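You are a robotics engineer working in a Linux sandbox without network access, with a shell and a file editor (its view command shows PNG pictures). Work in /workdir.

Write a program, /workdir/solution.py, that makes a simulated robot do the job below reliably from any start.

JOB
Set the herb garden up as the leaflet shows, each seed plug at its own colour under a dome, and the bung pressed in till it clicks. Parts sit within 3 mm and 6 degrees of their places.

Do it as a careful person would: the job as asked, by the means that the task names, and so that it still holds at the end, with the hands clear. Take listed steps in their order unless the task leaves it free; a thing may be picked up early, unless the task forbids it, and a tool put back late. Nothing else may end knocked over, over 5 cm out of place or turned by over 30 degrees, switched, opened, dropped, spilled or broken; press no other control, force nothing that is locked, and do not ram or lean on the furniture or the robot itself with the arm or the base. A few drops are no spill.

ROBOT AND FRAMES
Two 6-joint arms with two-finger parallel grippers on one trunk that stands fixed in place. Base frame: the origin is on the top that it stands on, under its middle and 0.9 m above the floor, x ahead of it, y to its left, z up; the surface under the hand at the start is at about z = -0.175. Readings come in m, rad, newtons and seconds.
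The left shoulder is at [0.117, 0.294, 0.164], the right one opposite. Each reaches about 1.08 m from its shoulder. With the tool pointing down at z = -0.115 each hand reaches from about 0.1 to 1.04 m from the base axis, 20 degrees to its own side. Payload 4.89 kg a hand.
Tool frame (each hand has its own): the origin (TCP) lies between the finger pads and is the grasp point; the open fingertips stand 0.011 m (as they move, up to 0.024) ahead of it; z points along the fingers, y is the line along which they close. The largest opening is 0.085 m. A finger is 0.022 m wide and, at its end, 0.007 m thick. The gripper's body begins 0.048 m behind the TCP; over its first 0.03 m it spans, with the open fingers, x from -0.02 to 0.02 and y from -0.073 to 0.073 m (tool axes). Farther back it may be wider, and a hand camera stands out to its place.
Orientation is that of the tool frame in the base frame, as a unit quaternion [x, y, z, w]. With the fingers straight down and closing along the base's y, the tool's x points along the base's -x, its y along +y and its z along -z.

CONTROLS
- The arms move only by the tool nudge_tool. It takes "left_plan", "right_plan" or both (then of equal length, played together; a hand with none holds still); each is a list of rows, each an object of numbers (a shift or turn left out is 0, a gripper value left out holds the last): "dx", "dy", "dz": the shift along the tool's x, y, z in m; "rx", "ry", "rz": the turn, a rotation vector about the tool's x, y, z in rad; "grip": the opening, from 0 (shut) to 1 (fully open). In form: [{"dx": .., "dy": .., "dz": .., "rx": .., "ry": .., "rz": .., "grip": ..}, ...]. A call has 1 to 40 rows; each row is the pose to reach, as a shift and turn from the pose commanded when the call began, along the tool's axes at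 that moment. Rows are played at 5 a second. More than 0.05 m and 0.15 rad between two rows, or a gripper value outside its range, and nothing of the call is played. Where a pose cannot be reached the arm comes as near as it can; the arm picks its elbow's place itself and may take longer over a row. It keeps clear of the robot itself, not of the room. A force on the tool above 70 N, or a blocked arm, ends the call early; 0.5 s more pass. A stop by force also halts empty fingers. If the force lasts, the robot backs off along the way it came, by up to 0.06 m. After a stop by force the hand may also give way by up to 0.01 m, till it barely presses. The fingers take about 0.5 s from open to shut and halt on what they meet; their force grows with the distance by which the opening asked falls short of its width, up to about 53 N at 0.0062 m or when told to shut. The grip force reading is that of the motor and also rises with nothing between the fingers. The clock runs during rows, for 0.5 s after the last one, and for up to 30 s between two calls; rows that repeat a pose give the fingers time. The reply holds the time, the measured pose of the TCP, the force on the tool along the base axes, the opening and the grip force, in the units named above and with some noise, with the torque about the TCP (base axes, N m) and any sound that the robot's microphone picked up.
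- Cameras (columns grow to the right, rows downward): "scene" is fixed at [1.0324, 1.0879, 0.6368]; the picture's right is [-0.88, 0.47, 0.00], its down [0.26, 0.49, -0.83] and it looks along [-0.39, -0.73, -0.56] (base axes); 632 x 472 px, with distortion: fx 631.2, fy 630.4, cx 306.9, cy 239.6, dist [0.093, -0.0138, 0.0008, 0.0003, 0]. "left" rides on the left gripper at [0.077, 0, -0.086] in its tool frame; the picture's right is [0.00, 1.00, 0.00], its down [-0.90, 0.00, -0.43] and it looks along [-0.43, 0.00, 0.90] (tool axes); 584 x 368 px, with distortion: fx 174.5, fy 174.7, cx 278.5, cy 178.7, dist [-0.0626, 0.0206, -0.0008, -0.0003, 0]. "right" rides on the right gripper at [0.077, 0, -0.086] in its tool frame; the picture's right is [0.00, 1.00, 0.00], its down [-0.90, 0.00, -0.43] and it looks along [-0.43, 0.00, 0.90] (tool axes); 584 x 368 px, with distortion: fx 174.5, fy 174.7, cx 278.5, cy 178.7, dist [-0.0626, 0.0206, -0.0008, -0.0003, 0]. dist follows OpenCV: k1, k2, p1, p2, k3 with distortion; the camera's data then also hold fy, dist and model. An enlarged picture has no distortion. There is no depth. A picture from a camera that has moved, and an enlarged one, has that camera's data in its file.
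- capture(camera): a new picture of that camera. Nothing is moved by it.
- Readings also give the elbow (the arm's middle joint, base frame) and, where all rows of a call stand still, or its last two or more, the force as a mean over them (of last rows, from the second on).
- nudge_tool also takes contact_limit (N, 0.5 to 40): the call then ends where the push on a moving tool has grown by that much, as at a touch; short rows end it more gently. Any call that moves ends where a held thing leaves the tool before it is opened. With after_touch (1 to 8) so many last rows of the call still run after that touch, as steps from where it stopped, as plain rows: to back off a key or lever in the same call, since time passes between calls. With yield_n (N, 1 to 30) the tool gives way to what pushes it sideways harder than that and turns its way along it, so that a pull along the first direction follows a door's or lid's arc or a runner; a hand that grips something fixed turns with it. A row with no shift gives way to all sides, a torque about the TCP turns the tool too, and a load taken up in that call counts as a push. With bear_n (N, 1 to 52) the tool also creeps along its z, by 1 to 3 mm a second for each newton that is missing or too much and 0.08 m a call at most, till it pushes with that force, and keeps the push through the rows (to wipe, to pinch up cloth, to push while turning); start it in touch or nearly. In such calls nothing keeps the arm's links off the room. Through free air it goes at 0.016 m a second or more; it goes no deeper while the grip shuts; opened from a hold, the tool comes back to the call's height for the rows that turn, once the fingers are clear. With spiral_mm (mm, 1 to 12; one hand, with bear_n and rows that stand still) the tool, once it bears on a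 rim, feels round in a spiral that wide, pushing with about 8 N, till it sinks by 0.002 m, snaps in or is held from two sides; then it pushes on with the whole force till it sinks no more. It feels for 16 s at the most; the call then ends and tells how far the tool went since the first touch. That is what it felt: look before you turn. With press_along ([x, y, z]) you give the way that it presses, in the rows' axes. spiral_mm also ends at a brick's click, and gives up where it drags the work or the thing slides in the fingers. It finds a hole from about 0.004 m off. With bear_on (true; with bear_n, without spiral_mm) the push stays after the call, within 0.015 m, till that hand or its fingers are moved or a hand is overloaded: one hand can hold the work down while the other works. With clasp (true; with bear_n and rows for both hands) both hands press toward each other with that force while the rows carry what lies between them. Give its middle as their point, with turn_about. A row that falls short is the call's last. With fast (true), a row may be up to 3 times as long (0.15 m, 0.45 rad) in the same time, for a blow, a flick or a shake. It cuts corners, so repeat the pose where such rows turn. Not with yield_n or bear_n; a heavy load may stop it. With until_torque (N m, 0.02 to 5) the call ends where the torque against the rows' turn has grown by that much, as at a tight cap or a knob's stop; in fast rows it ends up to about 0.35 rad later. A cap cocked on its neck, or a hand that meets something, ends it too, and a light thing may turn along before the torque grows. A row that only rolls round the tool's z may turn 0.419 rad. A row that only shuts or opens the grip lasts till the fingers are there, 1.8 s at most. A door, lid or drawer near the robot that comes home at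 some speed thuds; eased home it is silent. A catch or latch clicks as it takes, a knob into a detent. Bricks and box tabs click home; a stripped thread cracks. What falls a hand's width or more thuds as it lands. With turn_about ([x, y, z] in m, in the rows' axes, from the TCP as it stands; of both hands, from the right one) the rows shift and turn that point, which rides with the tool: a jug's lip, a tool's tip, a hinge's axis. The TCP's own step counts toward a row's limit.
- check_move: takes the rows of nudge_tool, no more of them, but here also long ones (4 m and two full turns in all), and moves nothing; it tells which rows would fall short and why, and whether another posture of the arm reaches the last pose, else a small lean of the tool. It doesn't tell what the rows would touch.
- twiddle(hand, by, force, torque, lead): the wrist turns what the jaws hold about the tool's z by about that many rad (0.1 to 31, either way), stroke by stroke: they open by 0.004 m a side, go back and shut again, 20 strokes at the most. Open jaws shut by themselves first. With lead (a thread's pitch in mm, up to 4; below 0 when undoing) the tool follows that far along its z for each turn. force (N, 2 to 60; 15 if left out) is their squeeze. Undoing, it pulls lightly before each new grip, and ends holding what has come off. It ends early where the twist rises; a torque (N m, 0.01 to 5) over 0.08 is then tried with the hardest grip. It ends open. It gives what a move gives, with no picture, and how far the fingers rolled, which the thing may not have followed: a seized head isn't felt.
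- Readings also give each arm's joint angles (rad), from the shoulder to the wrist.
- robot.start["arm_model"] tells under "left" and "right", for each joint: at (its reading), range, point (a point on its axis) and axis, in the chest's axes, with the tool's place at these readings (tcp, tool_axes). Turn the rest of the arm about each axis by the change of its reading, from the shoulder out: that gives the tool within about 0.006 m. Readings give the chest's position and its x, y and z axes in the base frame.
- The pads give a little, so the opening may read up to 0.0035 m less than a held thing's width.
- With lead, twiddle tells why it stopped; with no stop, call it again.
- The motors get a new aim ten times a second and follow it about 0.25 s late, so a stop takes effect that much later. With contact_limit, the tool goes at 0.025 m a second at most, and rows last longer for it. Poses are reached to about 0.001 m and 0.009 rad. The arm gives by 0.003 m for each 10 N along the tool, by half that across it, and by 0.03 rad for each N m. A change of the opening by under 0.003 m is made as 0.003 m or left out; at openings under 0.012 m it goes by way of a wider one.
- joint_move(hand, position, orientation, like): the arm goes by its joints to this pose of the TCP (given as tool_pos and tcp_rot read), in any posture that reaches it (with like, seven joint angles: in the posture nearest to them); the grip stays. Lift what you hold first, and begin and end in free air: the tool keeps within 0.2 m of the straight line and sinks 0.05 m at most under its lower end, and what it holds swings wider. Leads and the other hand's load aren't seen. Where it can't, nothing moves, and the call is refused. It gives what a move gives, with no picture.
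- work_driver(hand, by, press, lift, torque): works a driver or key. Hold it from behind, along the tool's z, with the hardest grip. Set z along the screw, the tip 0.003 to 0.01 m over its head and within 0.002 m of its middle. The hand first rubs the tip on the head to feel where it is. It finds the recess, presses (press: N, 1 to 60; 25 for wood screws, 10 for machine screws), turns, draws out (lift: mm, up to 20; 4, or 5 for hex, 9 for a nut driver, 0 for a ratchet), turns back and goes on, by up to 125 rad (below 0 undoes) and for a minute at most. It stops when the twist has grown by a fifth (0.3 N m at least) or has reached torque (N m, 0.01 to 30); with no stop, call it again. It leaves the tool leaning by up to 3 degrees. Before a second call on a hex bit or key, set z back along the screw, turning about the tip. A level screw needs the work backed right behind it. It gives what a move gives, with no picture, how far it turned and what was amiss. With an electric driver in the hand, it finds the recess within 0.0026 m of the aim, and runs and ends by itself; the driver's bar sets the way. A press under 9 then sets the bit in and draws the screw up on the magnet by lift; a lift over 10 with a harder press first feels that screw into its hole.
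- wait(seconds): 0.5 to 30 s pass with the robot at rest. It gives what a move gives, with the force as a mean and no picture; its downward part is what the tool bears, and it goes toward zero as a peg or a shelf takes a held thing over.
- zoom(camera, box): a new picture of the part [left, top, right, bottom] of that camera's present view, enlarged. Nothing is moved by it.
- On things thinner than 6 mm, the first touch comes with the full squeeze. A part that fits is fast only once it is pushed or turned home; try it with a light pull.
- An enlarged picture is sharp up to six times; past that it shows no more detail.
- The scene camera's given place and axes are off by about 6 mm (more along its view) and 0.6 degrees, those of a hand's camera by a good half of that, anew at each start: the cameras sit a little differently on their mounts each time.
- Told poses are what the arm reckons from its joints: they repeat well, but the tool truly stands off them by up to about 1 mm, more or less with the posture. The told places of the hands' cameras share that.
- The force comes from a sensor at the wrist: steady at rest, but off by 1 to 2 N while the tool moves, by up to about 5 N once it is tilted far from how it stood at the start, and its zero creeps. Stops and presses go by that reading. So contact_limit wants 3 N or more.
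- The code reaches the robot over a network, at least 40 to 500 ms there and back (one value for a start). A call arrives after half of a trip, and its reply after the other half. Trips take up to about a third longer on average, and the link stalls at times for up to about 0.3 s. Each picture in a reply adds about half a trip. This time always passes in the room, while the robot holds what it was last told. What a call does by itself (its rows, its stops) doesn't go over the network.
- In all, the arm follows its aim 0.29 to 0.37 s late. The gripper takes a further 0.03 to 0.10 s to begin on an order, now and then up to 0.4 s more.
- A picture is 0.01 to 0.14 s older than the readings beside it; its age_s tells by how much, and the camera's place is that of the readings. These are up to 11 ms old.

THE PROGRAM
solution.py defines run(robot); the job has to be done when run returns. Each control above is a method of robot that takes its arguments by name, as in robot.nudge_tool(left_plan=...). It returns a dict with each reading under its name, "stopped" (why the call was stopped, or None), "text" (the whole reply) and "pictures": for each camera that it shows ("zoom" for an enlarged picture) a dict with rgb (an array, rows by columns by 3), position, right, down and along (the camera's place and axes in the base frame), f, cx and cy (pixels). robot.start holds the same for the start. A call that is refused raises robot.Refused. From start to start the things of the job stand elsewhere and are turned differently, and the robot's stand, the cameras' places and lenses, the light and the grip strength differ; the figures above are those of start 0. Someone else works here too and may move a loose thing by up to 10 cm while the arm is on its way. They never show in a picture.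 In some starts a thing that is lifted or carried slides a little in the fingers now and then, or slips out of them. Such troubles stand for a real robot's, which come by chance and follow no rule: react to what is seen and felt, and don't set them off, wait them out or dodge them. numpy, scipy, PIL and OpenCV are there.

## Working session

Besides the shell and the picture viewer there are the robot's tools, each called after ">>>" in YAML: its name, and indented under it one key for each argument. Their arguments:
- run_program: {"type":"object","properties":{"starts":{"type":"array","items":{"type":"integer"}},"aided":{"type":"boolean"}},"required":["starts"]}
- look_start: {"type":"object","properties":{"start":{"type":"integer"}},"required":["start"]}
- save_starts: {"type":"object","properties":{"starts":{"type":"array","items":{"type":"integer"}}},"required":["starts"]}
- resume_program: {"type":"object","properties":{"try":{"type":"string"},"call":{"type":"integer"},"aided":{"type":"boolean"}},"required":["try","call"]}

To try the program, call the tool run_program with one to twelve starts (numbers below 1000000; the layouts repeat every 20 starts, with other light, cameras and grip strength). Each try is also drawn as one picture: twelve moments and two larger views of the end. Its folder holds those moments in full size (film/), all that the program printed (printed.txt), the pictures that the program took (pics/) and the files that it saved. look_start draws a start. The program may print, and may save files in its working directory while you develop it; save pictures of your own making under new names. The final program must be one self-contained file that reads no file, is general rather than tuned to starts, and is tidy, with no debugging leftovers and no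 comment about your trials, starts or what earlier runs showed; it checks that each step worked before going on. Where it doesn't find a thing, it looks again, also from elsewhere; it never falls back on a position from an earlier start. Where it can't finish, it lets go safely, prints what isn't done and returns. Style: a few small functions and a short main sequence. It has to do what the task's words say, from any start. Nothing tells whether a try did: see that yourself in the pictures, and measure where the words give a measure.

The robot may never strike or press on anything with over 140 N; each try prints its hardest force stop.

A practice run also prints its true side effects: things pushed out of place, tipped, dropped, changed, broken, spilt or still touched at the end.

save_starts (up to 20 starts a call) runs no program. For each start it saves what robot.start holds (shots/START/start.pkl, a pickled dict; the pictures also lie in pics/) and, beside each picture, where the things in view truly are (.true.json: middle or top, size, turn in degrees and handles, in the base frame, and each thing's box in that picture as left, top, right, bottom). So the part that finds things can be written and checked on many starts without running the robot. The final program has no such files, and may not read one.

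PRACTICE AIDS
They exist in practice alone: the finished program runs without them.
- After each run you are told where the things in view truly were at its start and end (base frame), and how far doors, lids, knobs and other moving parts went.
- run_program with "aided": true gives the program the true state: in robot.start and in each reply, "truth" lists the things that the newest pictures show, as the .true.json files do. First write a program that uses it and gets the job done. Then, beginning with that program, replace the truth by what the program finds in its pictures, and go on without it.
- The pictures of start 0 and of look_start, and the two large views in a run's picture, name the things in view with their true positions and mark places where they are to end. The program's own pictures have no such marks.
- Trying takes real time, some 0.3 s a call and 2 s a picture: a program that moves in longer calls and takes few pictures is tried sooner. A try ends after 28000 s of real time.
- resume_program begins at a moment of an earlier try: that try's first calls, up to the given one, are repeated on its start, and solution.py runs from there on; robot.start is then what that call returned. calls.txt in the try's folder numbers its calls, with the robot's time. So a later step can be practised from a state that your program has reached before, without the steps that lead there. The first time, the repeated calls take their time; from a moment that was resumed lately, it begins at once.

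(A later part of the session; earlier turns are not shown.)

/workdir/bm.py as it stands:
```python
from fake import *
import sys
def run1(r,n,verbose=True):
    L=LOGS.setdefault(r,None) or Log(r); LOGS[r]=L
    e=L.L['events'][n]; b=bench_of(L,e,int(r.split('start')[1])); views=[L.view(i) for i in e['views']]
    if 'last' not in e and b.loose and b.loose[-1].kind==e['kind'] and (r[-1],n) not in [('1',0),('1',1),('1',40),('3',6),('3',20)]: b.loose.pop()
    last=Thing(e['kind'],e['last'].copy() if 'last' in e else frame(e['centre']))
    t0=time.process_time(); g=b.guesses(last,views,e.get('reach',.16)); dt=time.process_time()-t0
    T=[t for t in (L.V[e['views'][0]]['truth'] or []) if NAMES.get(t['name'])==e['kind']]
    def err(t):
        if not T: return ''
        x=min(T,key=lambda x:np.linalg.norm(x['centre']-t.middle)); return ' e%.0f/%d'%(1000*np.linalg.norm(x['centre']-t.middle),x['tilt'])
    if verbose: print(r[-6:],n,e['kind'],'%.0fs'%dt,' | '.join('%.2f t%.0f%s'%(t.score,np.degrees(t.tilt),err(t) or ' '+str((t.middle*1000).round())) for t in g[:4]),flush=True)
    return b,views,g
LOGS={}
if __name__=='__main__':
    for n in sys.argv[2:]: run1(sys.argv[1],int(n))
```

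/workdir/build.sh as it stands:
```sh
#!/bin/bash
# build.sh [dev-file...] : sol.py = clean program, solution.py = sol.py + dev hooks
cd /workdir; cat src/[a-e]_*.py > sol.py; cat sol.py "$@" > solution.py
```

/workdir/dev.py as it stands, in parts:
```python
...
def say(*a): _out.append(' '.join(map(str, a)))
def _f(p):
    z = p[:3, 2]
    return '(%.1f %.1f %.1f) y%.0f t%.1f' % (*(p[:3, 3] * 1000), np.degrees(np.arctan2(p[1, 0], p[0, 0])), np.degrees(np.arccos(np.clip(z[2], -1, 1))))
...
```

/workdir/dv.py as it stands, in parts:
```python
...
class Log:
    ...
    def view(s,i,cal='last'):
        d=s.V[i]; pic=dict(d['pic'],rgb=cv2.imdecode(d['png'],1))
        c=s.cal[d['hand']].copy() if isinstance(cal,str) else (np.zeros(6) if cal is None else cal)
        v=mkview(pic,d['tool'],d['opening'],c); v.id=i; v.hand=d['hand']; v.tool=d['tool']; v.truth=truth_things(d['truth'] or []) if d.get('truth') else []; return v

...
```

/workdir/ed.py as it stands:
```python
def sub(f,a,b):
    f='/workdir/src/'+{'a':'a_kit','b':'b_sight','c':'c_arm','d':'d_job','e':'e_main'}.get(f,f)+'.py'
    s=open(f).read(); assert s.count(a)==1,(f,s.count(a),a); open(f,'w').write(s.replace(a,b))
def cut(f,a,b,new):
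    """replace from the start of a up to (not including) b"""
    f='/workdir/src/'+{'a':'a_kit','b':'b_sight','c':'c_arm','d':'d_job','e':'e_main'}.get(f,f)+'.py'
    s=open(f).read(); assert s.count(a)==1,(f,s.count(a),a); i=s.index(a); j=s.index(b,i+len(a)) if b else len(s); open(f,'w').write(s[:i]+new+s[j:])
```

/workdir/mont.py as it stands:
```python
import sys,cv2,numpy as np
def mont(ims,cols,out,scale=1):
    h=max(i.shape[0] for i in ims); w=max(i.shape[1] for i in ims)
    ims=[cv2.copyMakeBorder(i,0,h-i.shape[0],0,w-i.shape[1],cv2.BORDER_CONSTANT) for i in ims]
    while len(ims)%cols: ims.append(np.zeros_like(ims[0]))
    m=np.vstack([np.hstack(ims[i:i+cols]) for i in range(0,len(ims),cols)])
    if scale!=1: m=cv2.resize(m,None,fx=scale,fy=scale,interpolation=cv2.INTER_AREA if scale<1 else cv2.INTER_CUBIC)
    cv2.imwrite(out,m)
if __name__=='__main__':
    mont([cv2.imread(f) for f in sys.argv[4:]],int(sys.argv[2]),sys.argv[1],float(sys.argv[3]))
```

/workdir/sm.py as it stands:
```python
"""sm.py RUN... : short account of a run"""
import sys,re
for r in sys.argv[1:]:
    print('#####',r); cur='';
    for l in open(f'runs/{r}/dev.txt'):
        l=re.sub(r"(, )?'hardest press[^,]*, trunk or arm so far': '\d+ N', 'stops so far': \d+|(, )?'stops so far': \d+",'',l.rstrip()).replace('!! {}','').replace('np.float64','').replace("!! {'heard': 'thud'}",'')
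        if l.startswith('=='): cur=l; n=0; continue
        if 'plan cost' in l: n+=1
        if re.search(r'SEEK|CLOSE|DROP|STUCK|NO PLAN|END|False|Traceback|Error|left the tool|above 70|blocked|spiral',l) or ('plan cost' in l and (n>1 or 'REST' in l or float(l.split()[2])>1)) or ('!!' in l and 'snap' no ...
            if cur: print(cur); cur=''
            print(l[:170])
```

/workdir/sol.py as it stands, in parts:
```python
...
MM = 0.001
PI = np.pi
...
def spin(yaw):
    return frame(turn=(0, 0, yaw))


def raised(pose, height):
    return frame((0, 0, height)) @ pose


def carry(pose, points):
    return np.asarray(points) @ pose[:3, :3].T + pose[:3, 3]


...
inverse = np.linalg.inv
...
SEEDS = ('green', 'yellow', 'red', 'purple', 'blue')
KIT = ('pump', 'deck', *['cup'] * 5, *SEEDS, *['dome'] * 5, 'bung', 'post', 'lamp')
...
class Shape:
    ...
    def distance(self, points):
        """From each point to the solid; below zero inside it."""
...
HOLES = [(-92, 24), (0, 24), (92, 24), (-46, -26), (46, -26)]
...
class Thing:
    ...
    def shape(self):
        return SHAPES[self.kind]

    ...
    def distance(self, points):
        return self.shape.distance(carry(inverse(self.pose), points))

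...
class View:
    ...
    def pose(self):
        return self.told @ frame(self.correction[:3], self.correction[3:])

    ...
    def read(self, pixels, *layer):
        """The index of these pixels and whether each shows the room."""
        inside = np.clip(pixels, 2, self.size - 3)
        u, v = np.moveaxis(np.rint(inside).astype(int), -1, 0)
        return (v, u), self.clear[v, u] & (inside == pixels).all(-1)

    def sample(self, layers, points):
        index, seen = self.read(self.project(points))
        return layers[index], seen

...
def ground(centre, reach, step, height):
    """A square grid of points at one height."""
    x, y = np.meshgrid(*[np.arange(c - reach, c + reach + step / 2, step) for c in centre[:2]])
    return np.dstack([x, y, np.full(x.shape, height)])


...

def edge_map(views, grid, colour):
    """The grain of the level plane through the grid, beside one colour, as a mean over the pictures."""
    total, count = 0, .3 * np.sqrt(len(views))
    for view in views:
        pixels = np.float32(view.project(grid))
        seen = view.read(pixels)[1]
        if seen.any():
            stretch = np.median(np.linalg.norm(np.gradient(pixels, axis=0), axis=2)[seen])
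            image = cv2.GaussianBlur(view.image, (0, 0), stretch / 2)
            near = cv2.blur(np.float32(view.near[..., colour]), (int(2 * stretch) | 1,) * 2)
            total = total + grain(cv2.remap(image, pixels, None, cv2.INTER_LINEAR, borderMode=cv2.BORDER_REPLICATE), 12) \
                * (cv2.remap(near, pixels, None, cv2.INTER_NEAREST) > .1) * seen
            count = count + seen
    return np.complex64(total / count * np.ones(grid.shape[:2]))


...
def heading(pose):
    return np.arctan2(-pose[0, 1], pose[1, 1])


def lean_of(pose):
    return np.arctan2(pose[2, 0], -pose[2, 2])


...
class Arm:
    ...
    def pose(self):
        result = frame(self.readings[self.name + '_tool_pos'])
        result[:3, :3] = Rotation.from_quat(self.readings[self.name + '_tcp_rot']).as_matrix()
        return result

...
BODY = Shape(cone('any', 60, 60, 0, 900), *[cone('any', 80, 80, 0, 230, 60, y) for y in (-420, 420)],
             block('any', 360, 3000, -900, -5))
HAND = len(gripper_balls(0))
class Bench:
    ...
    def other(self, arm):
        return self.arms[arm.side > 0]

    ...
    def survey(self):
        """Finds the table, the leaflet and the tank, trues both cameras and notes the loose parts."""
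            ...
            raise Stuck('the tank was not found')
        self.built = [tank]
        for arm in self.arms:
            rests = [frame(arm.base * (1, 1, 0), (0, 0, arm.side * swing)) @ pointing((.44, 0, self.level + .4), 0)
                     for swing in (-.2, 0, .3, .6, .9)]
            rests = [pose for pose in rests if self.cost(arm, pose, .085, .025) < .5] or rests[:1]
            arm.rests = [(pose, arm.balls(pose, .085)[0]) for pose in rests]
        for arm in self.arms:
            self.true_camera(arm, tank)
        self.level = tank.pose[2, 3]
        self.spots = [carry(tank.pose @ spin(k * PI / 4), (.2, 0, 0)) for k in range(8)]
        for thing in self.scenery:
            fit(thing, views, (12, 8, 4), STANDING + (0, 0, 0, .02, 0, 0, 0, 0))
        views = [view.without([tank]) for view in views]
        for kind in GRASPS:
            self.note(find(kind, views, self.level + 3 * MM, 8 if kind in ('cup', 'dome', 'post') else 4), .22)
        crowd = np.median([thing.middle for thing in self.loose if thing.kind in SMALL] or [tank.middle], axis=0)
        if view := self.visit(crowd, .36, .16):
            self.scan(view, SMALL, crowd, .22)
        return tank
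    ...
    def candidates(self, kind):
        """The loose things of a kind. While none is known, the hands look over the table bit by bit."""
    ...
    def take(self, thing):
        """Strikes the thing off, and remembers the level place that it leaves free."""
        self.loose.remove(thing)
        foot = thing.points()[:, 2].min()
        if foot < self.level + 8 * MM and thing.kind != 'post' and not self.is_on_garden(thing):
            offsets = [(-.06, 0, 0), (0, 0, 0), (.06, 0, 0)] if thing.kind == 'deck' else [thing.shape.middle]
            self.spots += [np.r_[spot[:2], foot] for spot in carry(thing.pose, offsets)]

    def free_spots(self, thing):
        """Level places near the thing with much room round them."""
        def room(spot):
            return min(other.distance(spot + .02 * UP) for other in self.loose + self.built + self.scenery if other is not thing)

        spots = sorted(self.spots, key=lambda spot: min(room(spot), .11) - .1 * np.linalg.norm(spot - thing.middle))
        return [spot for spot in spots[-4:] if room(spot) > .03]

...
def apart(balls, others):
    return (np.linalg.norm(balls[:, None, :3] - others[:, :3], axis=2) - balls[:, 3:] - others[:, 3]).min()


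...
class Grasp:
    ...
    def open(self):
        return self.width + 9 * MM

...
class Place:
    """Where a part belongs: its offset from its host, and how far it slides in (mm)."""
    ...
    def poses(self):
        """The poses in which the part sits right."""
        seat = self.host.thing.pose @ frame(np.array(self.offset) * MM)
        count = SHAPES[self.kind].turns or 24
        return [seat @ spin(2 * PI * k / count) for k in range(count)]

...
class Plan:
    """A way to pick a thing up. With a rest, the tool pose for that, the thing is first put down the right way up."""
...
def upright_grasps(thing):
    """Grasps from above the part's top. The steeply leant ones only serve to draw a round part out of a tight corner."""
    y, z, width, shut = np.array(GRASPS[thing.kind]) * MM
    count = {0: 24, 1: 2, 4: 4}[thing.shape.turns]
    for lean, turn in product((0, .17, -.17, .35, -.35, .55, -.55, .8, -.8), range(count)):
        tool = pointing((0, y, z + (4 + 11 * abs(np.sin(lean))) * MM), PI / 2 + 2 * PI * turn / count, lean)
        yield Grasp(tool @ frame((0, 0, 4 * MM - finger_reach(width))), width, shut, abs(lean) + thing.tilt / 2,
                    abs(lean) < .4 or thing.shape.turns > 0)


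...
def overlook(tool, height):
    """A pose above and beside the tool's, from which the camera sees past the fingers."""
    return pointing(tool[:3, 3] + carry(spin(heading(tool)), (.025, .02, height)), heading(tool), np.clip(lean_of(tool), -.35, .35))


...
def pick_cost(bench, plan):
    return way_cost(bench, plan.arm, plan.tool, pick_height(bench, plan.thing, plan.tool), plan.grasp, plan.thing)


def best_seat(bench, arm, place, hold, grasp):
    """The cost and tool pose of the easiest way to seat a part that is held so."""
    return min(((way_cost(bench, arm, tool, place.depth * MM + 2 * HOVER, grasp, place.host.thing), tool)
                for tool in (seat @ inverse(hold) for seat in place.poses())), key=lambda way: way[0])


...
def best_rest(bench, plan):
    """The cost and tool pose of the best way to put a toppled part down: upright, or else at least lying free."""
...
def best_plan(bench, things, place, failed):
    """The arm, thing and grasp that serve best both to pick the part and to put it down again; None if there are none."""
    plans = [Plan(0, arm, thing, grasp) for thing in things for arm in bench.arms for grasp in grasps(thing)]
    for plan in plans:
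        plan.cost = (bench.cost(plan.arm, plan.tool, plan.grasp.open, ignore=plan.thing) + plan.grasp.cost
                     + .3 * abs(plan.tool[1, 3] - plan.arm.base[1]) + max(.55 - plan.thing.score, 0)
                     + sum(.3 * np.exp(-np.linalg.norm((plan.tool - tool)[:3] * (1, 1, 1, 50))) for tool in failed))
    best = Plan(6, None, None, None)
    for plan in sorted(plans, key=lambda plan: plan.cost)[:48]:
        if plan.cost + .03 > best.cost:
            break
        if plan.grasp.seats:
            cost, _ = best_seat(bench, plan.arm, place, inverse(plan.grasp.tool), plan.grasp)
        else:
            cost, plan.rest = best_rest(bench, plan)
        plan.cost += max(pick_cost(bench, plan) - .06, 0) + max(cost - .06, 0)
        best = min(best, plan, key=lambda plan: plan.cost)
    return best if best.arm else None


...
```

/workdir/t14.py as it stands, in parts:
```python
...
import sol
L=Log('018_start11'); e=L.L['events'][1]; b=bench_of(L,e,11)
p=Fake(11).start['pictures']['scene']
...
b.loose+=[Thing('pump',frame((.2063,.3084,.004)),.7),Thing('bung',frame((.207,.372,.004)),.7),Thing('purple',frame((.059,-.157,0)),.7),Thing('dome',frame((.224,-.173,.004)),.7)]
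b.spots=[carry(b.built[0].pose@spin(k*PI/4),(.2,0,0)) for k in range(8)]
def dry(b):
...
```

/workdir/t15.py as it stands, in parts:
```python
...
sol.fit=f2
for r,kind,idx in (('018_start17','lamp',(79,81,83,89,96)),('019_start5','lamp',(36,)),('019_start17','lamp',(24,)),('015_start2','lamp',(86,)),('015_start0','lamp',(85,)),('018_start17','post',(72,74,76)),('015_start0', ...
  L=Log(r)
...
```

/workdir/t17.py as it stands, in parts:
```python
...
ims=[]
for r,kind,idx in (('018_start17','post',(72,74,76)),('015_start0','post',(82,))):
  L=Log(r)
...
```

```bash
cd /workdir && cat > t18.py <<'E'
exec(open('t14.py').read().replace('\ndry(b)',''))
def why(b,arm,tool,op,ignore=None):
    posture=arm.balls(tool,op)
    if posture is None: return 'reach'
    balls,roll=posture; r={}
    for t in b.loose+b.built+b.scenery:
        if t is not ignore: d=t.distance(balls[:,:3])-balls[:,3]; r[t.kind+str(d.argmin())]=d.min()
    d=BODY.distance(balls[:HAND+18,:3])-balls[:HAND+18,3]; r['BODY%d'%d.argmin()]=d.min()
    r['other']=max(apart(balls,p)-.03 for _,p in b.other(arm).rests)
    k=min(r,key=r.get); return '%s %.0f'%(k,r[k]*1000)
tank=Place('tank',None,(0,0,0),0,b.built[0]); deck=Place('deck',tank,(0,0,62),8); deck.thing=Thing('deck',deck.poses()[0]); b.built.append(deck.thing)
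place=Place('cup',deck,(*HOLES[0],-24),30); print(place.poses()[0][:3,3],HAND)
cup=[t for t in b.loose if t.kind=='cup'][0]
gs=list(upright_grasps(cup))[::24]
for arm in b.arms:
    for g in gs:
        c,tool=best_seat(b,arm,place,inverse(g.tool),g)
        h=.08; print(arm.name,'lean %.0f'%np.degrees(lean_of(tool)),'y%.0f'%np.degrees(heading(tool)),round(c,2),[why(b,arm,p,g.open,deck.thing) for p in (tool,raised(tool,h),overlook(tool,h))])
    g=gs[0]
    for seat in place.poses()[::2]:
        tool=seat@g.tool; print('   y%.0f'%np.degrees(heading(tool)),[why(b,arm,p,g.open,deck.thing) for p in (tool,raised(tool,h),overlook(tool,h))])
E
python t18.py
```

```text
[0.18754081 0.37803254 0.018     ] [0.20199396 0.30693992 0.047     ] [0.26425179 0.30398277 0.15      ]
[0.16320895 0.06233108 0.03893818] 59
left lean 0 y-15 0.01 ['tank33 8', 'BODY58 26', 'BODY58 56']
left lean 10 y-30 0.01 ['tank33 7', 'BODY65 48', 'BODY65 69']
left lean -10 y-15 0.01 ['tank33 9', 'BODY58 17', 'BODY58 46']
left lean 20 y-45 0.0 ['tank17 9', 'BODY65 51', 'BODY65 75']
left lean -20 y-105 0.02 ['tank17 9', 'BODY7 78', 'BODY49 75']
left lean 32 y-45 0.0 ['tank17 11', 'BODY39 76', 'BODY65 77']
left lean -32 y-120 0.03 ['tank34 12', 'tank33 85', 'BODY7 81']
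left lean 46 y-45 0.0 ['tank1 10', 'BODY34 81', 'BODY65 79']
left lean -46 y-135 0.04 ['tank34 10', 'tank33 85', 'BODY2 84']
   y105 ['tank41 4', 'BODY66 41', 'BODY52 32']
   y135 ['reach', 'reach', 'reach']
   y165 ['tank9 8', 'BODY66 41', 'BODY68 16']
   y-165 ['tank1 11', 'BODY66 41', 'BODY67 15']
   y-135 ['tank1 8', 'BODY66 41', 'BODY66 21']
   y-105 ['tank1 3', 'BODY66 41', 'BODY65 31']
   y-75 ['tank1 4', 'BODY66 41', 'BODY65 43']
   y-45 ['tank33 3', 'BODY66 41', 'BODY65 54']
   y-15 ['tank33 8', 'BODY58 26', 'BODY58 56']
   y15 ['BODY58 1', 'BODY58 1', 'BODY58 31']
   y45 ['tank41 8', 'BODY58 14', 'BODY58 23']
   y75 ['tank41 3', 'BODY66 41', 'BODY58 38']
right lean 0 y105 9 ['BODY65 -13', 'BODY65 -13', 'BODY65 -35']
right lean 10 y60 0.0 ['tank41 7', 'BODY65 9', 'BODY65 15']
right lean -10 y-165 0.05 ['tank34 11', 'BODY65 23', 'BODY65 8']
right lean 20 y60 0.0 ['tank41 11', 'BODY65 45', 'other 20']
right lean -20 y135 0.03 ['tank25 9', 'BODY65 49', 'BODY65 26']
right lean 32 y60 0.0 ['tank10 12', 'other 36', 'other 19']
right lean -32 y135 0.03 ['tank25 11', 'BODY15 76', 'BODY65 28']
right lean 46 y45 0.01 ['tank10 10', 'other 34', 'other 24']
right lean -46 y135 0.04 ['tank41 10', 'BODY10 81', 'BODY65 31']
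   y105 ['BODY65 -13', 'BODY65 -13', 'BODY65 -35']
   y135 ['BODY65 -13', 'BODY65 -13', 'BODY65 -39']
   y165 ['BODY65 -13', 'BODY65 -13', 'BODY65 -33']
   y-165 ['BODY65 -13', 'BODY65 -13', 'BODY65 -21']
   y-135 ['BODY65 -13', 'BODY65 -13', 'BODY65 -8']
   y-105 ['reach', 'reach', 'BODY65 3']
   y-75 ['BODY65 -13', 'BODY65 -13', 'BODY65 10']
   y-45 ['BODY65 -13', 'BODY65 -13', 'BODY65 14']
   y-15 ['BODY65 -13', 'BODY65 -13', 'BODY65 11']
   y15 ['BODY65 -13', 'BODY65 -13', 'BODY65 4']
   y45 ['BODY65 -13', 'BODY65 -13', 'BODY65 -9']
   y75 ['BODY65 -13', 'BODY65 -13', 'BODY65 -23']
```

```bash
cd /workdir && python - <<'E'
from ed import *
sub('e',"z + (4 + 11 * abs(np.sin(lean))) * MM)","z + (4 + 11 * min(abs(lean), .35)) * MM)")
cut('e',"    best = Plan(6, None, None, None)","    return best if best.arm",'''    best, endings = Plan(6, None, None, None), {}
    for plan in sorted(plans, key=lambda plan: plan.cost):
        if plan.cost + .03 > best.cost:
            break
        way = plan.arm, plan.thing, *plan.grasp.tool[0 if plan.thing.shape.turns else 2:].round(3).flat
        if way not in endings:      # it is the same for all turns about a round part's axis
            endings[way] = ((best_seat(bench, plan.arm, place, inverse(plan.grasp.tool), plan.grasp)[0], None)
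                            if plan.grasp.seats else best_rest(bench, plan))
        cost, plan.rest = endings[way]
        plan.cost += max(pick_cost(bench, plan) - .06, 0) + max(cost - .06, 0)
        best = min(best, plan, key=lambda plan: plan.cost)
''')
E
./build.sh; python t14.py
```

```text
[0.18754081 0.37803254 0.018     ] [0.20199396 0.30693992 0.047     ] [0.26425179 0.30398277 0.15      ]
pump cost 0.87 left [206. 295.  44.] y-90 l46 pick 0.02 REST [371. 237.  41.] 1.3 s
pump cost 0.06 left [357. 237.  43.] y0 l-0 pick 0.00  1.4 s
deck cost 0.03 left [385. 402.  35.] y-3 l0 pick 0.01  0.1 s
cup cost 0.16 left [ 448. -108.   61.] y-45 l0 pick 0.00  8.5 s
cup cost 0.04 right [ 373. -301.   62.] y-0 l0 pick 0.00  4.8 s
cup cost 0.06 right [ 447. -237.   61.] y-0 l0 pick 0.00  3.8 s
cup cost 0.08 right [ 373. -172.   60.] y15 l0 pick 0.00  2.7 s
cup cost 0.09 right [ 299. -109.   61.] y30 l0 pick 0.00  1.5 s
green cost 0.20 left [ 373. -237.   70.] y-60 l0 pick 0.00  1.9 s
yellow cost 0.07 right [ 446. -172.   70.] y15 l0 pick 0.00  1.4 s
red cost 0.04 right [ 303. -297.   71.] y-0 l0 pick 0.00  1.2 s
purple cost 0.27 right [  61. -155.   68.] y45 l10 pick 0.07  1.2 s
blue cost 0.07 right [ 271. -181.   70.] y30 l0 pick 0.00  1.3 s
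dome cost 0.16 left [ 225. -109.   30.] y-60 l0 pick 0.00  8.2 s
dome cost 0.04 right [ 447. -300.   32.] y-0 l0 pick 0.00  5.3 s
dome cost 0.06 right [ 299. -237.   31.] y15 l0 pick 0.00  4.2 s
dome cost 0.09 right [ 374. -109.   32.] y30 l0 pick 0.00  3.2 s
dome cost 0.18 left [ 224. -173.   31.] y-60 l0 pick 0.00  2.1 s
bung cost 0.82 left [221. 376.  39.] y15 l46 pick 0.01 REST [426. 341.  36.] 1.9 s
bung cost 0.03 left [411. 341.  38.] y15 l-0 pick 0.00  1.4 s
post cost 0.21 left [273. 306. 130.] y-3 l10 pick 0.00  0.2 s
lamp cost 0.19 left [335. 438.  34.] y-3 l10 pick 0.01  0.1 s
```

```bash
cd /workdir && python - <<'E'
from ed import *
sub('b',"def edge_map(views",'''def patchiness(views, spot):
    """How much the colour varies round a spot on the table; it is low where there is no rim and no part."""
    samples = [view.sample(view.image, ground(spot, .03, .005, spot[2])) for view in views]
    return min((np.linalg.norm(colour.std((0, 1))) for colour, seen in samples if seen.all()), default=np.inf)


def edge_map(views''')
sub('d',"        self.spots = [carry(tank.pose @ spin(k * PI / 4), (.2, 0, 0)) for k in range(8)]\n",
"""        ring = [carry(tank.pose @ spin(k * PI / 12), (.2, 0, 0)) for k in range(24)]
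        self.spots = sorted(ring, key=lambda spot: patchiness(views, spot))[:5]
""")
E
./build.sh; cat > t19.py <<'E'
from dv import *
ims=[]
for r in ('018_start11','018_start17','015_start0','015_start2','016_start1','016_start3','019_start5','014_start7'):
    L=Log(r); V=[L.view(i) for i in range(6)]
    tank=[f for f in L.fits if f['kind']=='tank' and f['who']=='true_camera'][-1]['pose']
    ring=[carry(tank@spin(k*PI/12),(.2,0,0)) for k in range(24)]; P=[patchiness(V,s) for s in ring]
    g=ground(tank[:3,3],.3,.0015,tank[2,3]); C=[v.sample(v.rgb,g) for v in V]
    A=np.array([np.where(s[...,None],c,np.nan) for c,s in C]); im=np.nan_to_num(np.nanmedian(A,0)).astype(np.uint8)[...,::-1].copy()
    for k in np.argsort(P):
        u=((ring[k]-g[0,0])[:2]/.0015).astype(int); good=P[k]<=sorted(P)[4]
        cv2.circle(im,tuple(map(int,u)),11,(0,255,0) if good else (0,0,255),1); cv2.putText(im,'%.0f'%min(P[k],99),(int(u[0])-8,int(u[1])+4),0,.4,(255,255,255))
    ims.append(im)
mont(ims,4,'v/a.png',1)
E
python -W ignore t19.py
```

```text
Traceback (most recent call last):
  File "/workdir/t19.py", line 4, in <module>
    L=Log(r); V=[L.view(i) for i in range(6)]
  File "/workdir/dv.py", line 34, in __init__
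    s.dir=glob.glob(f'/workdir/runs/{run}*')[0]; s.L=pickle.load(open(s.dir+'/log.pkl','rb')); s.V=s.L['views']; s.fits=s.L['fits']
                                                                 ~~~~^^^^^^^^^^^^^^^^^^^^^^^
FileNotFoundError: [Errno 2] No such file or directory: '/workdir/runs/016_start1/log.pkl'
```

View /workdir/v/a.png

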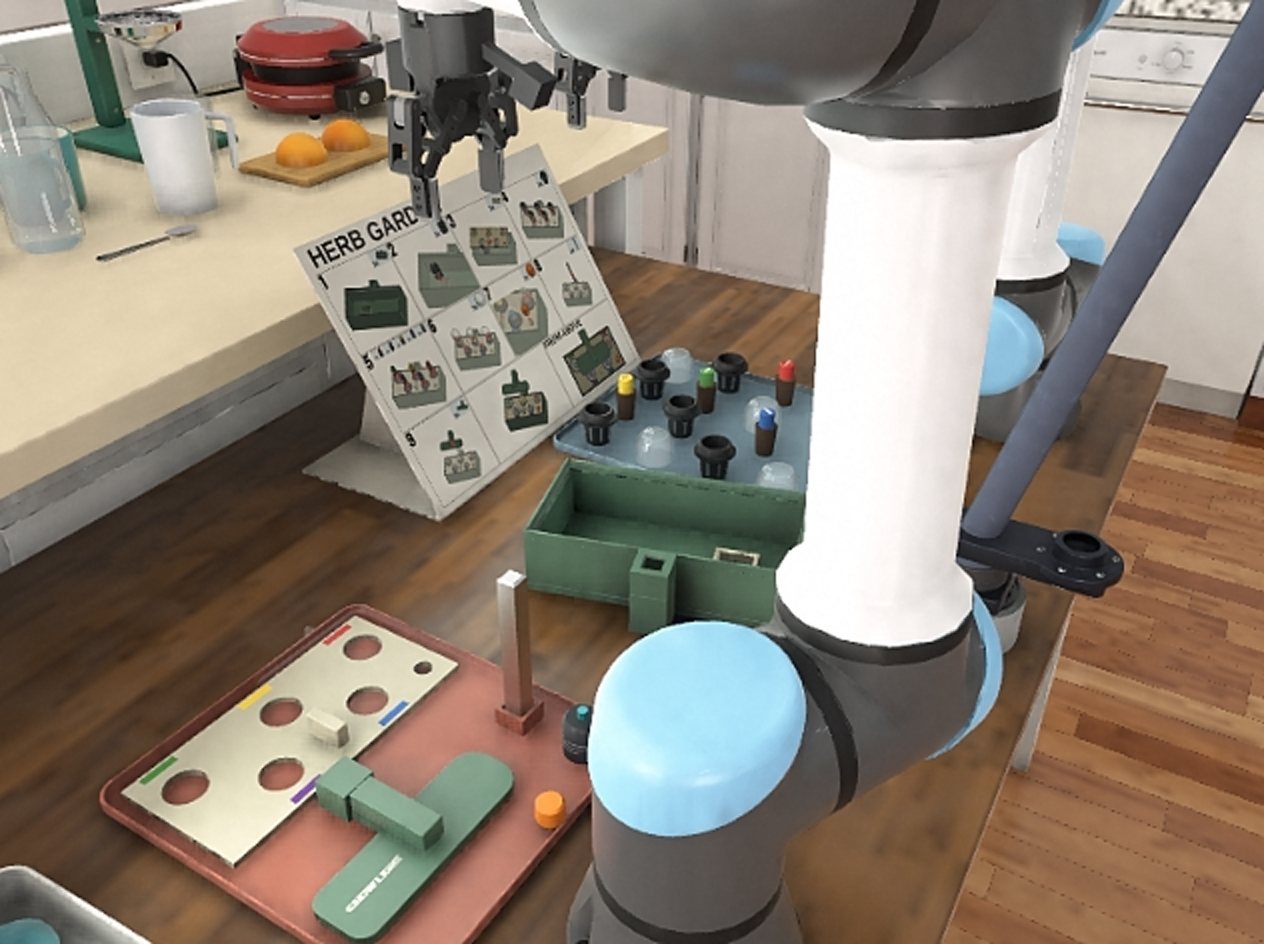

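```bash
cd /workdir && sed -i "s/'016_start1','016_start3'/'017_start1','010_start3'/" t19.py && python -W ignore t19.py
```

```text
(no output)
```

View /workdir/v/a.png

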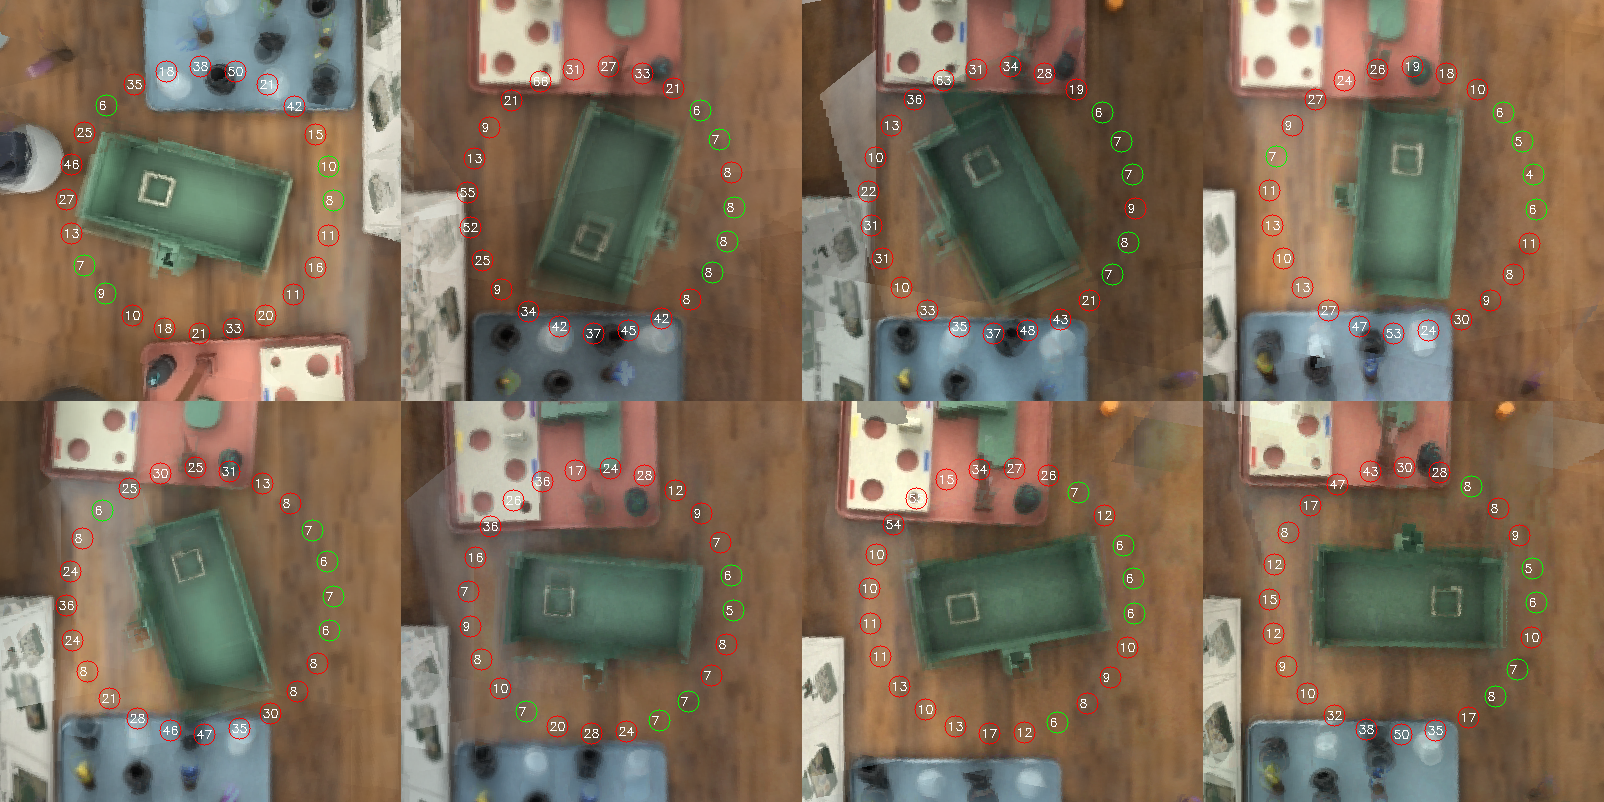

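```bash
cd /workdir && python - <<'E'
from ed import *
sub('d',"patchiness(views, spot))[:5]","patchiness(views, spot))[:8]")
sub('d',"spots[-4:]","spots[-6:]")
s=open('t14.py').read()
s=s.replace("b.spots=[carry(b.built[0].pose@spin(k*PI/4),(.2,0,0)) for k in range(8)]","V=[L.view(i) for i in range(6)]; b.spots=sorted([carry(b.built[0].pose@spin(k*PI/12),(.2,0,0)) for k in range(24)],key=lambda s:patchiness(V,s))[:8]")
open('t14.py','w').write(s)
E
./build.sh; python t14.py | grep -E 'pump|bung'
cat > dry.py <<'E'

def steps(bench, _steps=steps):
    global colours_of
    colours_of = lambda *a: SEEDS
    tank = bench.survey(); bench.survey = lambda: tank; bench.regard = lambda: None
    say('survey t %.0f' % bench.arms[0].readings['t'], 'tank', _f(tank.pose), 'rests', [len(a.rests) for a in bench.arms])
    for t in bench.loose + bench.scenery: say('  loose', t.kind, _f(t.pose), round(t.score, 2))
    have = Counter(t.kind for t in bench.loose)
    say('LACK', dict(Counter(KIT) - have), 'EXTRA', dict(have - Counter(KIT)))
    for kind in ('pump', 'bung', 'post', 'lamp', 'deck', *SEEDS):
        if not have[kind]: say('SOUGHT', kind, [_f(t.pose) for t in bench.candidates(kind)], 't %.0f' % bench.arms[0].readings['t'])
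    keep = list(bench.loose)
    b = copy(bench); b.loose = [copy(t) for t in bench.loose]; b.built = list(bench.built); b.spots = list(bench.spots)
    for place in _steps(b):
        say('DRY', place.kind)
        for _ in range(2):
            things = [t for t in b.loose if t.kind == place.kind]
            plan = best_plan(b, things, place, []) if things else None
            if plan is None: t = things[0] if things else Thing(place.kind, np.eye(4)); break
            t = plan.thing
            if plan.rest is None: break
            b.take(t); t.pose = plan.rest @ inverse(plan.grasp.tool); b.loose.append(t)
        if t in b.loose: b.take(t)
        t.pose = place.poses()[0]; place.thing = t; b.built.append(t)
    return []
E
./build.sh dev.py
```

```text
pump cost 0.87 left [206. 295.  44.] y-90 l46 pick 0.02 REST [130. 204.  41.] 1.9 s
pump cost 0.42 left [121. 199.  46.] y-45 l20 pick 0.00  1.2 s
bung cost 0.82 left [221. 376.  39.] y15 l46 pick 0.01 REST [426. 341.  36.] 2.1 s
bung cost 0.03 left [411. 341.  38.] y15 l-0 pick 0.00  1.4 s
```

>>> run_program:
  starts: [11,17]
  aided: true

```text
start 11: the program ran to its end; ended at 1125 s after 444 calls; force stops 0; side effects: none; picture: runs/020_start11/film.png
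truly, at the start (base frame, m): herb garden tank middle [0.253, 0.08, 0.035], turned 15.0 degrees; little water pump middle [0.206, 0.308, 0.026], turned -92.0 degrees; planting deck middle [0.412, 0.4, 0.017], turned -92.0 degrees; black net cup middle [0.446, -0.109, 0.025], turned -90.0 degrees; basil seed plug middle [0.372, -0.237, 0.031], turned -90.0 degrees; clear sprouting dome middle [0.446, -0.301, 0.021], turned -90.0 degrees; black net cup middle [0.446, -0.237, 0.025], turned -90.0 degrees; clear sprouting dome middle [0.372, -0.109, 0.021], turned -90.0 degrees; black net cup middle [0.372, -0.173, 0.025], turned -90.0 degrees; dill seed plug middle [0.446, -0.173, 0.031], turned -90.0 degrees; clear sprouting dome middle [0.298, -0.237, 0.021], turned -90.0 degrees; black net cup middle [0.372, -0.301, 0.025], turned -90.0 degrees; mint seed plug middle [0.27, -0.181, 0.031], turned -34.0 degrees; clear sprouting dome middle [0.224, -0.109, 0.021], turned -90.0 degrees; black net cup middle [0.298, -0.109, 0.025], turned -90.0 degrees; thyme seed plug middle [0.298, -0.301, 0.031], turned -90.0 degrees
truly, at the end (base frame, m): herb garden tank middle [0.253, 0.08, 0.035], turned 15.0 degrees; little water pump middle [0.199, 0.048, 0.034], turned -19.0 degrees; planting deck middle [0.258, 0.063, 0.075], turned 15.0 degrees; black net cup middle [0.164, 0.062, 0.059], turned -60.0 degrees; basil seed plug middle [0.163, 0.062, 0.069], turned -75.0 degrees; clear sprouting dome middle [0.164, 0.062, 0.088], turned -30.0 degrees; black net cup middle [0.341, 0.111, 0.059], turned -43.0 degrees; chive seed plug middle [0.221, 0.026, 0.069], turned 117.0 degrees; clear sprouting dome middle [0.342, 0.111, 0.088], turned -75.0 degrees; black net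 cup middle [0.31, 0.051, 0.059], turned -63.0 degrees; dill seed plug middle [0.252, 0.086, 0.069], turned -46.0 degrees; clear sprouting dome middle [0.253, 0.087, 0.088], turned -46.0 degrees; black net cup middle [0.253, 0.086, 0.059], turned -39.0 degrees; mint seed plug middle [0.31, 0.051, 0.069], turned -19.0 degrees; clear sprouting dome middle [0.221, 0.026, 0.088], turned -105.0 degrees; black net cup middle [0.221, 0.026, 0.059], turned -60.0 degrees
Stopped: the bung could not be picked up. Not done: 1 x bung, 1 x post, 1 x lamp
real 1948 s cpu 430 s

start 17: the program ran to its end; ended at 1093 s after 488 calls; force stops 0; side effects: none; picture: runs/020_start17/film.png
truly, at the start (base frame, m): herb garden tank middle [0.571, 0.154, -0.14], turned -72.0 degrees; little water pump middle [0.637, -0.044, -0.149], turned 90.0 degrees; planting deck middle [0.435, -0.146, -0.158], turned 90.0 degrees; black net cup middle [0.404, 0.359, -0.15], turned 90.0 degrees; basil seed plug middle [0.478, 0.487, -0.144], turned 90.0 degrees; clear sprouting dome middle [0.404, 0.551, -0.154], turned 90.0 degrees; black net cup middle [0.404, 0.487, -0.15], turned 90.0 degrees; chive seed plug middle [0.717, 0.468, -0.148], turned -153.0 degrees; clear sprouting dome middle [0.478, 0.359, -0.154], turned 90.0 degrees; black net cup middle [0.478, 0.423, -0.15], turned 90.0 degrees; dill seed plug middle [0.404, 0.423, -0.144], turned 90.0 degrees; clear sprouting dome middle [0.552, 0.487, -0.154], turned 90.0 degrees; black net cup middle [0.478, 0.551, -0.15], turned 90.0 degrees; mint seed plug middle [0.56, 0.411, -0.144], turned -93.0 degrees; clear sprouting dome middle [0.626, 0.359, -0.154], turned 90.0 degrees; black net cup middle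 [0.552, 0.359, -0.15], turned 90.0 degrees
truly, at the end (base frame, m): herb garden tank middle [0.571, 0.154, -0.14], turned -72.0 degrees; little water pump middle [0.536, 0.207, -0.141], turned 79.0 degrees; planting deck middle [0.555, 0.149, -0.1], turned -72.0 degrees; black net cup middle [0.576, 0.155, -0.116], turned 65.0 degrees; basil seed plug middle [0.55, 0.243, -0.106], turned 64.0 degrees; clear sprouting dome middle [0.545, 0.095, -0.087], turned 33.0 degrees; black net cup middle [0.516, 0.184, -0.116], turned 62.0 degrees; chive seed plug middle [0.517, 0.183, -0.106], turned -180.0 degrees; clear sprouting dome middle [0.551, 0.243, -0.087], turned 77.0 degrees; black net cup middle [0.55, 0.243, -0.116], turned 32.0 degrees; dill seed plug middle [0.577, 0.155, -0.106], turned 53.0 degrees; clear sprouting dome middle [0.576, 0.155, -0.087], turned 48.0 degrees; black net cup middle [0.545, 0.095, -0.116], turned 69.0 degrees; mint seed plug middle [0.544, 0.094, -0.106], turned -126.0 degrees; clear sprouting dome middle [0.517, 0.183, -0.087], turned 18.0 degrees; black net cup middle [0.607, 0.068, -0.116], turned 33.0 degrees
real 2076 s cpu 178 s
```

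```bash
cd /workdir; python sm.py 020_start11 020_start17 | cut -c1-170 | head -90; grep -A40 '^== post' runs/020_start17/dev.txt | sed "s/'hardest press.*//" | cut -c1-150
```

```text
##### 020_start11
== pump (-60, 0, 12) cpu 95 call 41
  plan cost 0.96 left (210.4 308.0 1.9) y0 t0.0 tool [210.4 294.1 42.3] y-90 l46 of 1 REST [171.2 236.3 41.2] y-0 l46
  SEEK 0 pump [16, 17] [158.2 236.7 20.8] t2 0.70 | [161.3 242.2 23.6] t156 0.47
    CLOSE 1 pump [18] [158.1 236.0 21.2] t2 0.73 | [158.1 235.9 21.1] t2 0.73
  plan cost 0.43 left (158.0 236.7 -0.3) y90 t2.1 tool [164.0 231.8 44.5] y-30 l21 of 1
  sits pump True in tank (-60.5 0.3 12.0) y0 t0.0
== purple (0, 0, 3) cpu 183 call 280
  #291 t700 right  [113.8 -69.7 158.6] F [-0.6 -0.5 0.8] open 11.6 0.0 the held thing left the tool
  SEEK 2 purple [52, 53] [81.1 -117.4 27.9] t0 0.68 | [81.0 -117.4 27.6] t0 0.67
    CLOSE 3 purple [54, 55] [80.5 -117.3 26.9] t0 0.75 | [80.5 -117.3 27.0] t0 0.75
  plan cost 0.11 right (80.7 -117.5 -0.3) y-154 t0.5 tool [80.3 -117.1 66.1] y11 l-0 of 1
  sits purple True in tank (-45.6 -26.5 41.0) y-0 t0.0
== dome (0, 0, 32.5) cpu 234 call 341
  plan cost 0.16 left (372.8 -108.9 4.4) y0 t0.0 tool [372.8 -108.9 31.6] y-45 l0 of 6
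  plan cost 0.20 left (298.0 -236.5 4.2) y0 t0.0 tool [298.0 -236.5 31.4] y-60 l0 of 6
  plan cost 0.21 right (445.9 -300.0 5.0) y0 t0.0 tool [448.9 -300.0 33.8] y-0 l10 of 6
  sits dome True in tank (-91.7 23.5 70.5) y-0 t0.0
== bung (100, -38, 0) cpu 311 call 441
  plan cost 2.68 left (192.1 378.9 3.0) y0 t0.0 tool [202.6 378.9 41.0] y-0 l32 of 1 REST [421.5 340.0 41.0] y-0 l32
  plan cost 2.98 left (192.1 378.9 3.0) y0 t0.0 tool [202.6 378.9 41.0] y-0 l32 of 1 REST [421.5 340.0 41.0] y-0 l32
  plan cost 3.28 left (192.1 378.9 3.0) y0 t0.0 tool [202.6 378.9 41.0] y-0 l32 of 1 REST [421.5 340.0 41.0] y-0 l32
  plan cost 3.58 left (192.1 378.9 3.0) y0 t0.0 tool [202.6 378.9 41.0] y-0 l32 of 1 REST [421.5 340.0 41.0] y-0 l32
  plan cost 3.88 left (192.1 378.9 3.0) y0 t0.0 tool [202.6 378.9 41.0] y-0 l32 of 1 REST [421.5 340.0 41.0] y-0 l32
  plan cost 4.18 left (192.1 378.9 3.0) y0 t0.0 tool [202.6 378.9 41.0] y-0 l32 of 1 REST [421.5 340.0 41.0] y-0 l32
  plan cost 4.47 left (192.1 378.9 3.0) y0 t0.0 tool [202.3 376.2 41.0] y-15 l32 of 1 REST [421.5 340.0 41.0] y-0 l32
  plan cost 4.68 left (192.1 378.9 3.0) y0 t0.0 tool [202.6 378.9 41.0] y-0 l32 of 1 REST [421.5 340.0 41.0] y-0 l32
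  plan cost 4.98 left (192.1 378.9 3.0) y0 t0.0 tool [202.3 376.2 41.0] y-15 l32 of 1 REST [421.5 340.0 41.0] y-0 l32
  plan cost 5.19 left (192.1 378.9 3.0) y0 t0.0 tool [202.6 378.9 41.0] y-0 l32 of 1 REST [421.5 340.0 41.0] y-0 l32
  plan cost 5.48 left (192.1 378.9 3.0) y0 t0.0 tool [202.3 376.2 41.0] y-15 l32 of 1 REST [421.5 340.0 41.0] y-0 l32
  plan cost 5.69 left (192.1 378.9 3.0) y0 t0.0 tool [202.6 378.9 41.0] y-0 l32 of 1 REST [421.5 340.0 41.0] y-0 l32
END t 1125 tank (258.4 63.9 0.8) y15 t0.0
##### 020_start17
== pump (-60, 0, 12) cpu 96 call 44
  #62 t188 right bear_n=10 spiral_mm=3 [538.8 210.7 -121.6] F [0.9 -0.8 1.1] open 31.6 30.4 it sank and bears again, or is held from two sides !! {'the right tool went si
== blue (0, 0, 3) cpu 140 call 282
  #290 t656 left  [561.1 410.4 -104.5] F [0.1 0.0 0.7] open 14.8 15.3 the held thing left the tool
  #299 t691 left bear_n=10 spiral_mm=3 [546.6 97.3 -66.4] F [-2.5 0.2 7.7] open 14.4 13.9  !! {'the left tool went since the first touch': [0.0017, 0.0023, -0.0038]}
== dome (0, 0, 32.5) cpu 150 call 322
  #339 t791 left bear_n=10 spiral_mm=3 [575.3 154.4 -76.7] F [1.8 -2.3 7.5] open 44.9 35.5  !! {'the left tool went since the first touch': [-0.0028, -0.0005, -0.0002]}
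== dome (0, 0, 32.5) cpu 165 call 382
  #400 t919 left bear_n=10 spiral_mm=3 [548.0 89.6 -72.8] F [-0.9 -0.6 1.0] open 44.9 33.9 it sank and bears again, or is held from two sides !! {'the left tool went sinc
== lamp (0, 0, 125) cpu 176 call 458
END t 1093 tank (554.5 147.5 -175.0) y-72 t0.0
== post (0, 83, 45) cpu 173 call 434
  plan cost 0.27 right (573.6 -45.0 -169.1) y-3 t0.0 tool [573.6 -45.0 -44.7] y-3 l0 of 1 
  fit inspect post [72] (573.4 -44.6 -169.4) y-0 t0.0 s0.72 moved [-0.2 0.4 -0.3] [0.0 0.0 2.7] 
  #441 t992 right contact_limit=4 [573.4 -44.9 -44.7] F [0.3 -0.2 -0.8] open 25.4 0.0  
  #442 t993 right  [573.4 -44.9 -44.5] F [0.2 -0.1 0.1] open 16.0 32.7  
  fit measure_hold post [73] (633.0 175.0 -81.2) y18 t0.4 s0.78 moved [-0.6 -0.0 -1.4] [0.0 0.1 -0.0] 
  fit measure_hold post [73] (636.7 176.3 -80.5) y18 t2.4 s0.72 moved [-4.2 -1.1 -1.0] [0.0 2.1 0.0] 
  fit measure_hold post [73] (624.7 172.4 -79.6) y18 t4.2 s0.60 moved [-1.6 -0.2 -0.0] [0.1 0.7 -0.0] 
  fit measure_hold post [73] (646.2 178.6 -79.5) y18 t7.5 s0.53 moved [-2.0 -1.2 -0.9] [-0.3 1.0 -0.0] 
  fit measure_hold post [73] (618.3 170.2 -80.6) y18 t7.6 s0.56 moved [-0.8 -0.0 -1.7] [0.2 0.1 -0.0] 
  fit measure_hold post [73] (655.4 182.0 -77.5) y18 t12.6 s0.36 moved [0.1 -0.2 -0.3] [-0.1 -0.1 0.0] 
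  fit measure_hold post [73] (614.0 168.7 -79.5) y18 t10.2 s0.38 moved [2.2 0.8 -1.8] [0.1 -1.3 0.0] 
  fit track deck [73] (554.3 148.2 -113.0) y-72 t0.0 s0.70/0.88 moved [0.7 -0.4 0.0] [0.0 0.0 0.1] 
  #445 t1000 right contact_limit=8 [633.5 174.1 25.5] F [0.3 -0.4 -1.1] open 16.0 32.0  
  #449 t1008 right contact_limit=5 [633.0 174.8 -3.5] F [0.2 -0.5 -0.1] open 16.0 31.9 touch 
  eased post True off [-0.7 -0.0 0.2]
  #450 t1010 right  [633.6 175.6 -3.4] F [0.4 -1.1 -0.2] open 25.0 0.0  
  #455 t1021 right contact_limit=18 [634.7 175.2 38.8] F [-1.4 -1.7 12.5] open 0.0 42.6  
  fit track deck [74] (554.5 148.2 -113.0) y-72 t0.0 s0.73/0.90 moved [0.2 0.1 0.0] [0.0 0.0 0.0] 
  fit sits_right post [74] (633.2 175.1 -129.5) y-72 t0.3 s0.76 moved [-0.5 0.7 0.4] [0.3 -0.0 -0.3] 
  fit sits_right post [74] (632.9 175.0 -130.0) y-72 t0.0 s0.77 moved [-0.3 -0.1 0.0] [0.0 0.0 -0.1] 
  sits post True in tank (-0.9 82.4 45.0) y-0 t0.0
== lamp (0, 0, 125) cpu 176 call 458
  plan cost 0.39 right (518.1 -180.9 -170.3) y90 t0.0 tool [518.1 -180.9 -141.8] y0 l0 of 1 
  fit inspect lamp [75] (517.7 -180.1 -170.1) y90 t0.0 s0.71 moved [-0.5 0.8 0.2] [0.0 0.0 0.1] 
  #466 t1042 right contact_limit=4 [518.1 -179.8 -141.1] F [0.3 -0.4 -0.6] open 40.2 0.1  
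  #467 t1044 right  [518.1 -179.8 -140.9] F [0.2 0.1 -0.1] open 30.0 45.2  
  fit measure_hold lamp [76] (633.7 175.3 38.0) y-72 t2.1 s0.58 moved [0.5 0.2 -1.1] [2.2 0.0 0.1] 
  fit measure_hold lamp [76] (632.9 175.1 39.0) y-72 t1.0 s0.34 moved [0.7 0.3 -0.1] [3.1 0.1 -0.1] 
  fit measure_hold lamp [76] (634.2 175.5 38.1) y-72 t3.2 s0.58 moved [0.2 0.1 -1.0] [-0.7 0.0 0.1] 
  fit measure_hold lamp [76] (631.8 174.9 37.8) y-72 t7.1 s0.37 moved [0.5 0.4 -1.3] [1.0 -0.0 -0.1] 
  fit measure_hold lamp [76] (634.3 175.4 41.2) y-72 t7.0 s0.33 moved [-0.8 -0.3 1.9] [-1.0 0.0 -0.0] 
  fit measure_hold lamp [76] (631.7 174.8 37.9) y-72 t7.5 s0.36 moved [1.4 0.6 -1.4] [4.6 -0.0 0.0] 
  fit measure_hold lamp [76] (636.0 176.1 39.3) y-72 t13.0 s0.35 moved [0.0 0.1 -0.2] [1.0 0.0 0.1] 
  fit track deck [76] (554.1 148.0 -113.0) y-72 t0.0 s0.70/0.85 moved [-0.4 -0.2 0.0] [0.0 0.0 -0.1] 
  fit measure post [76] (632.6 174.7 -130.0) y-72 t0.3 s0.71 moved [-0.0 0.1 0.0] [-0.3 -0.1 0.0] 
  #471 t1056 right contact_limit=8 [633.6 175.4 49.7] F [0.3 -0.1 -1.5] open 30.0 45.5  
  #475 t1063 right contact_limit=5 [633.7 175.6 25.5] F [0.5 -0.6 -0.1] open 30.0 45.2 touch 
  eased lamp True off [0.2 0.4 0.2]
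  #476 t1065 right  [633.7 175.6 25.4] F [0.7 -0.7 -0.4] open 39.8 0.1  
  #480 t1076 right contact_limit=18 [634.5 176.2 45.1] F [1.1 -0.3 12.4] open 0.0 43.2  
```

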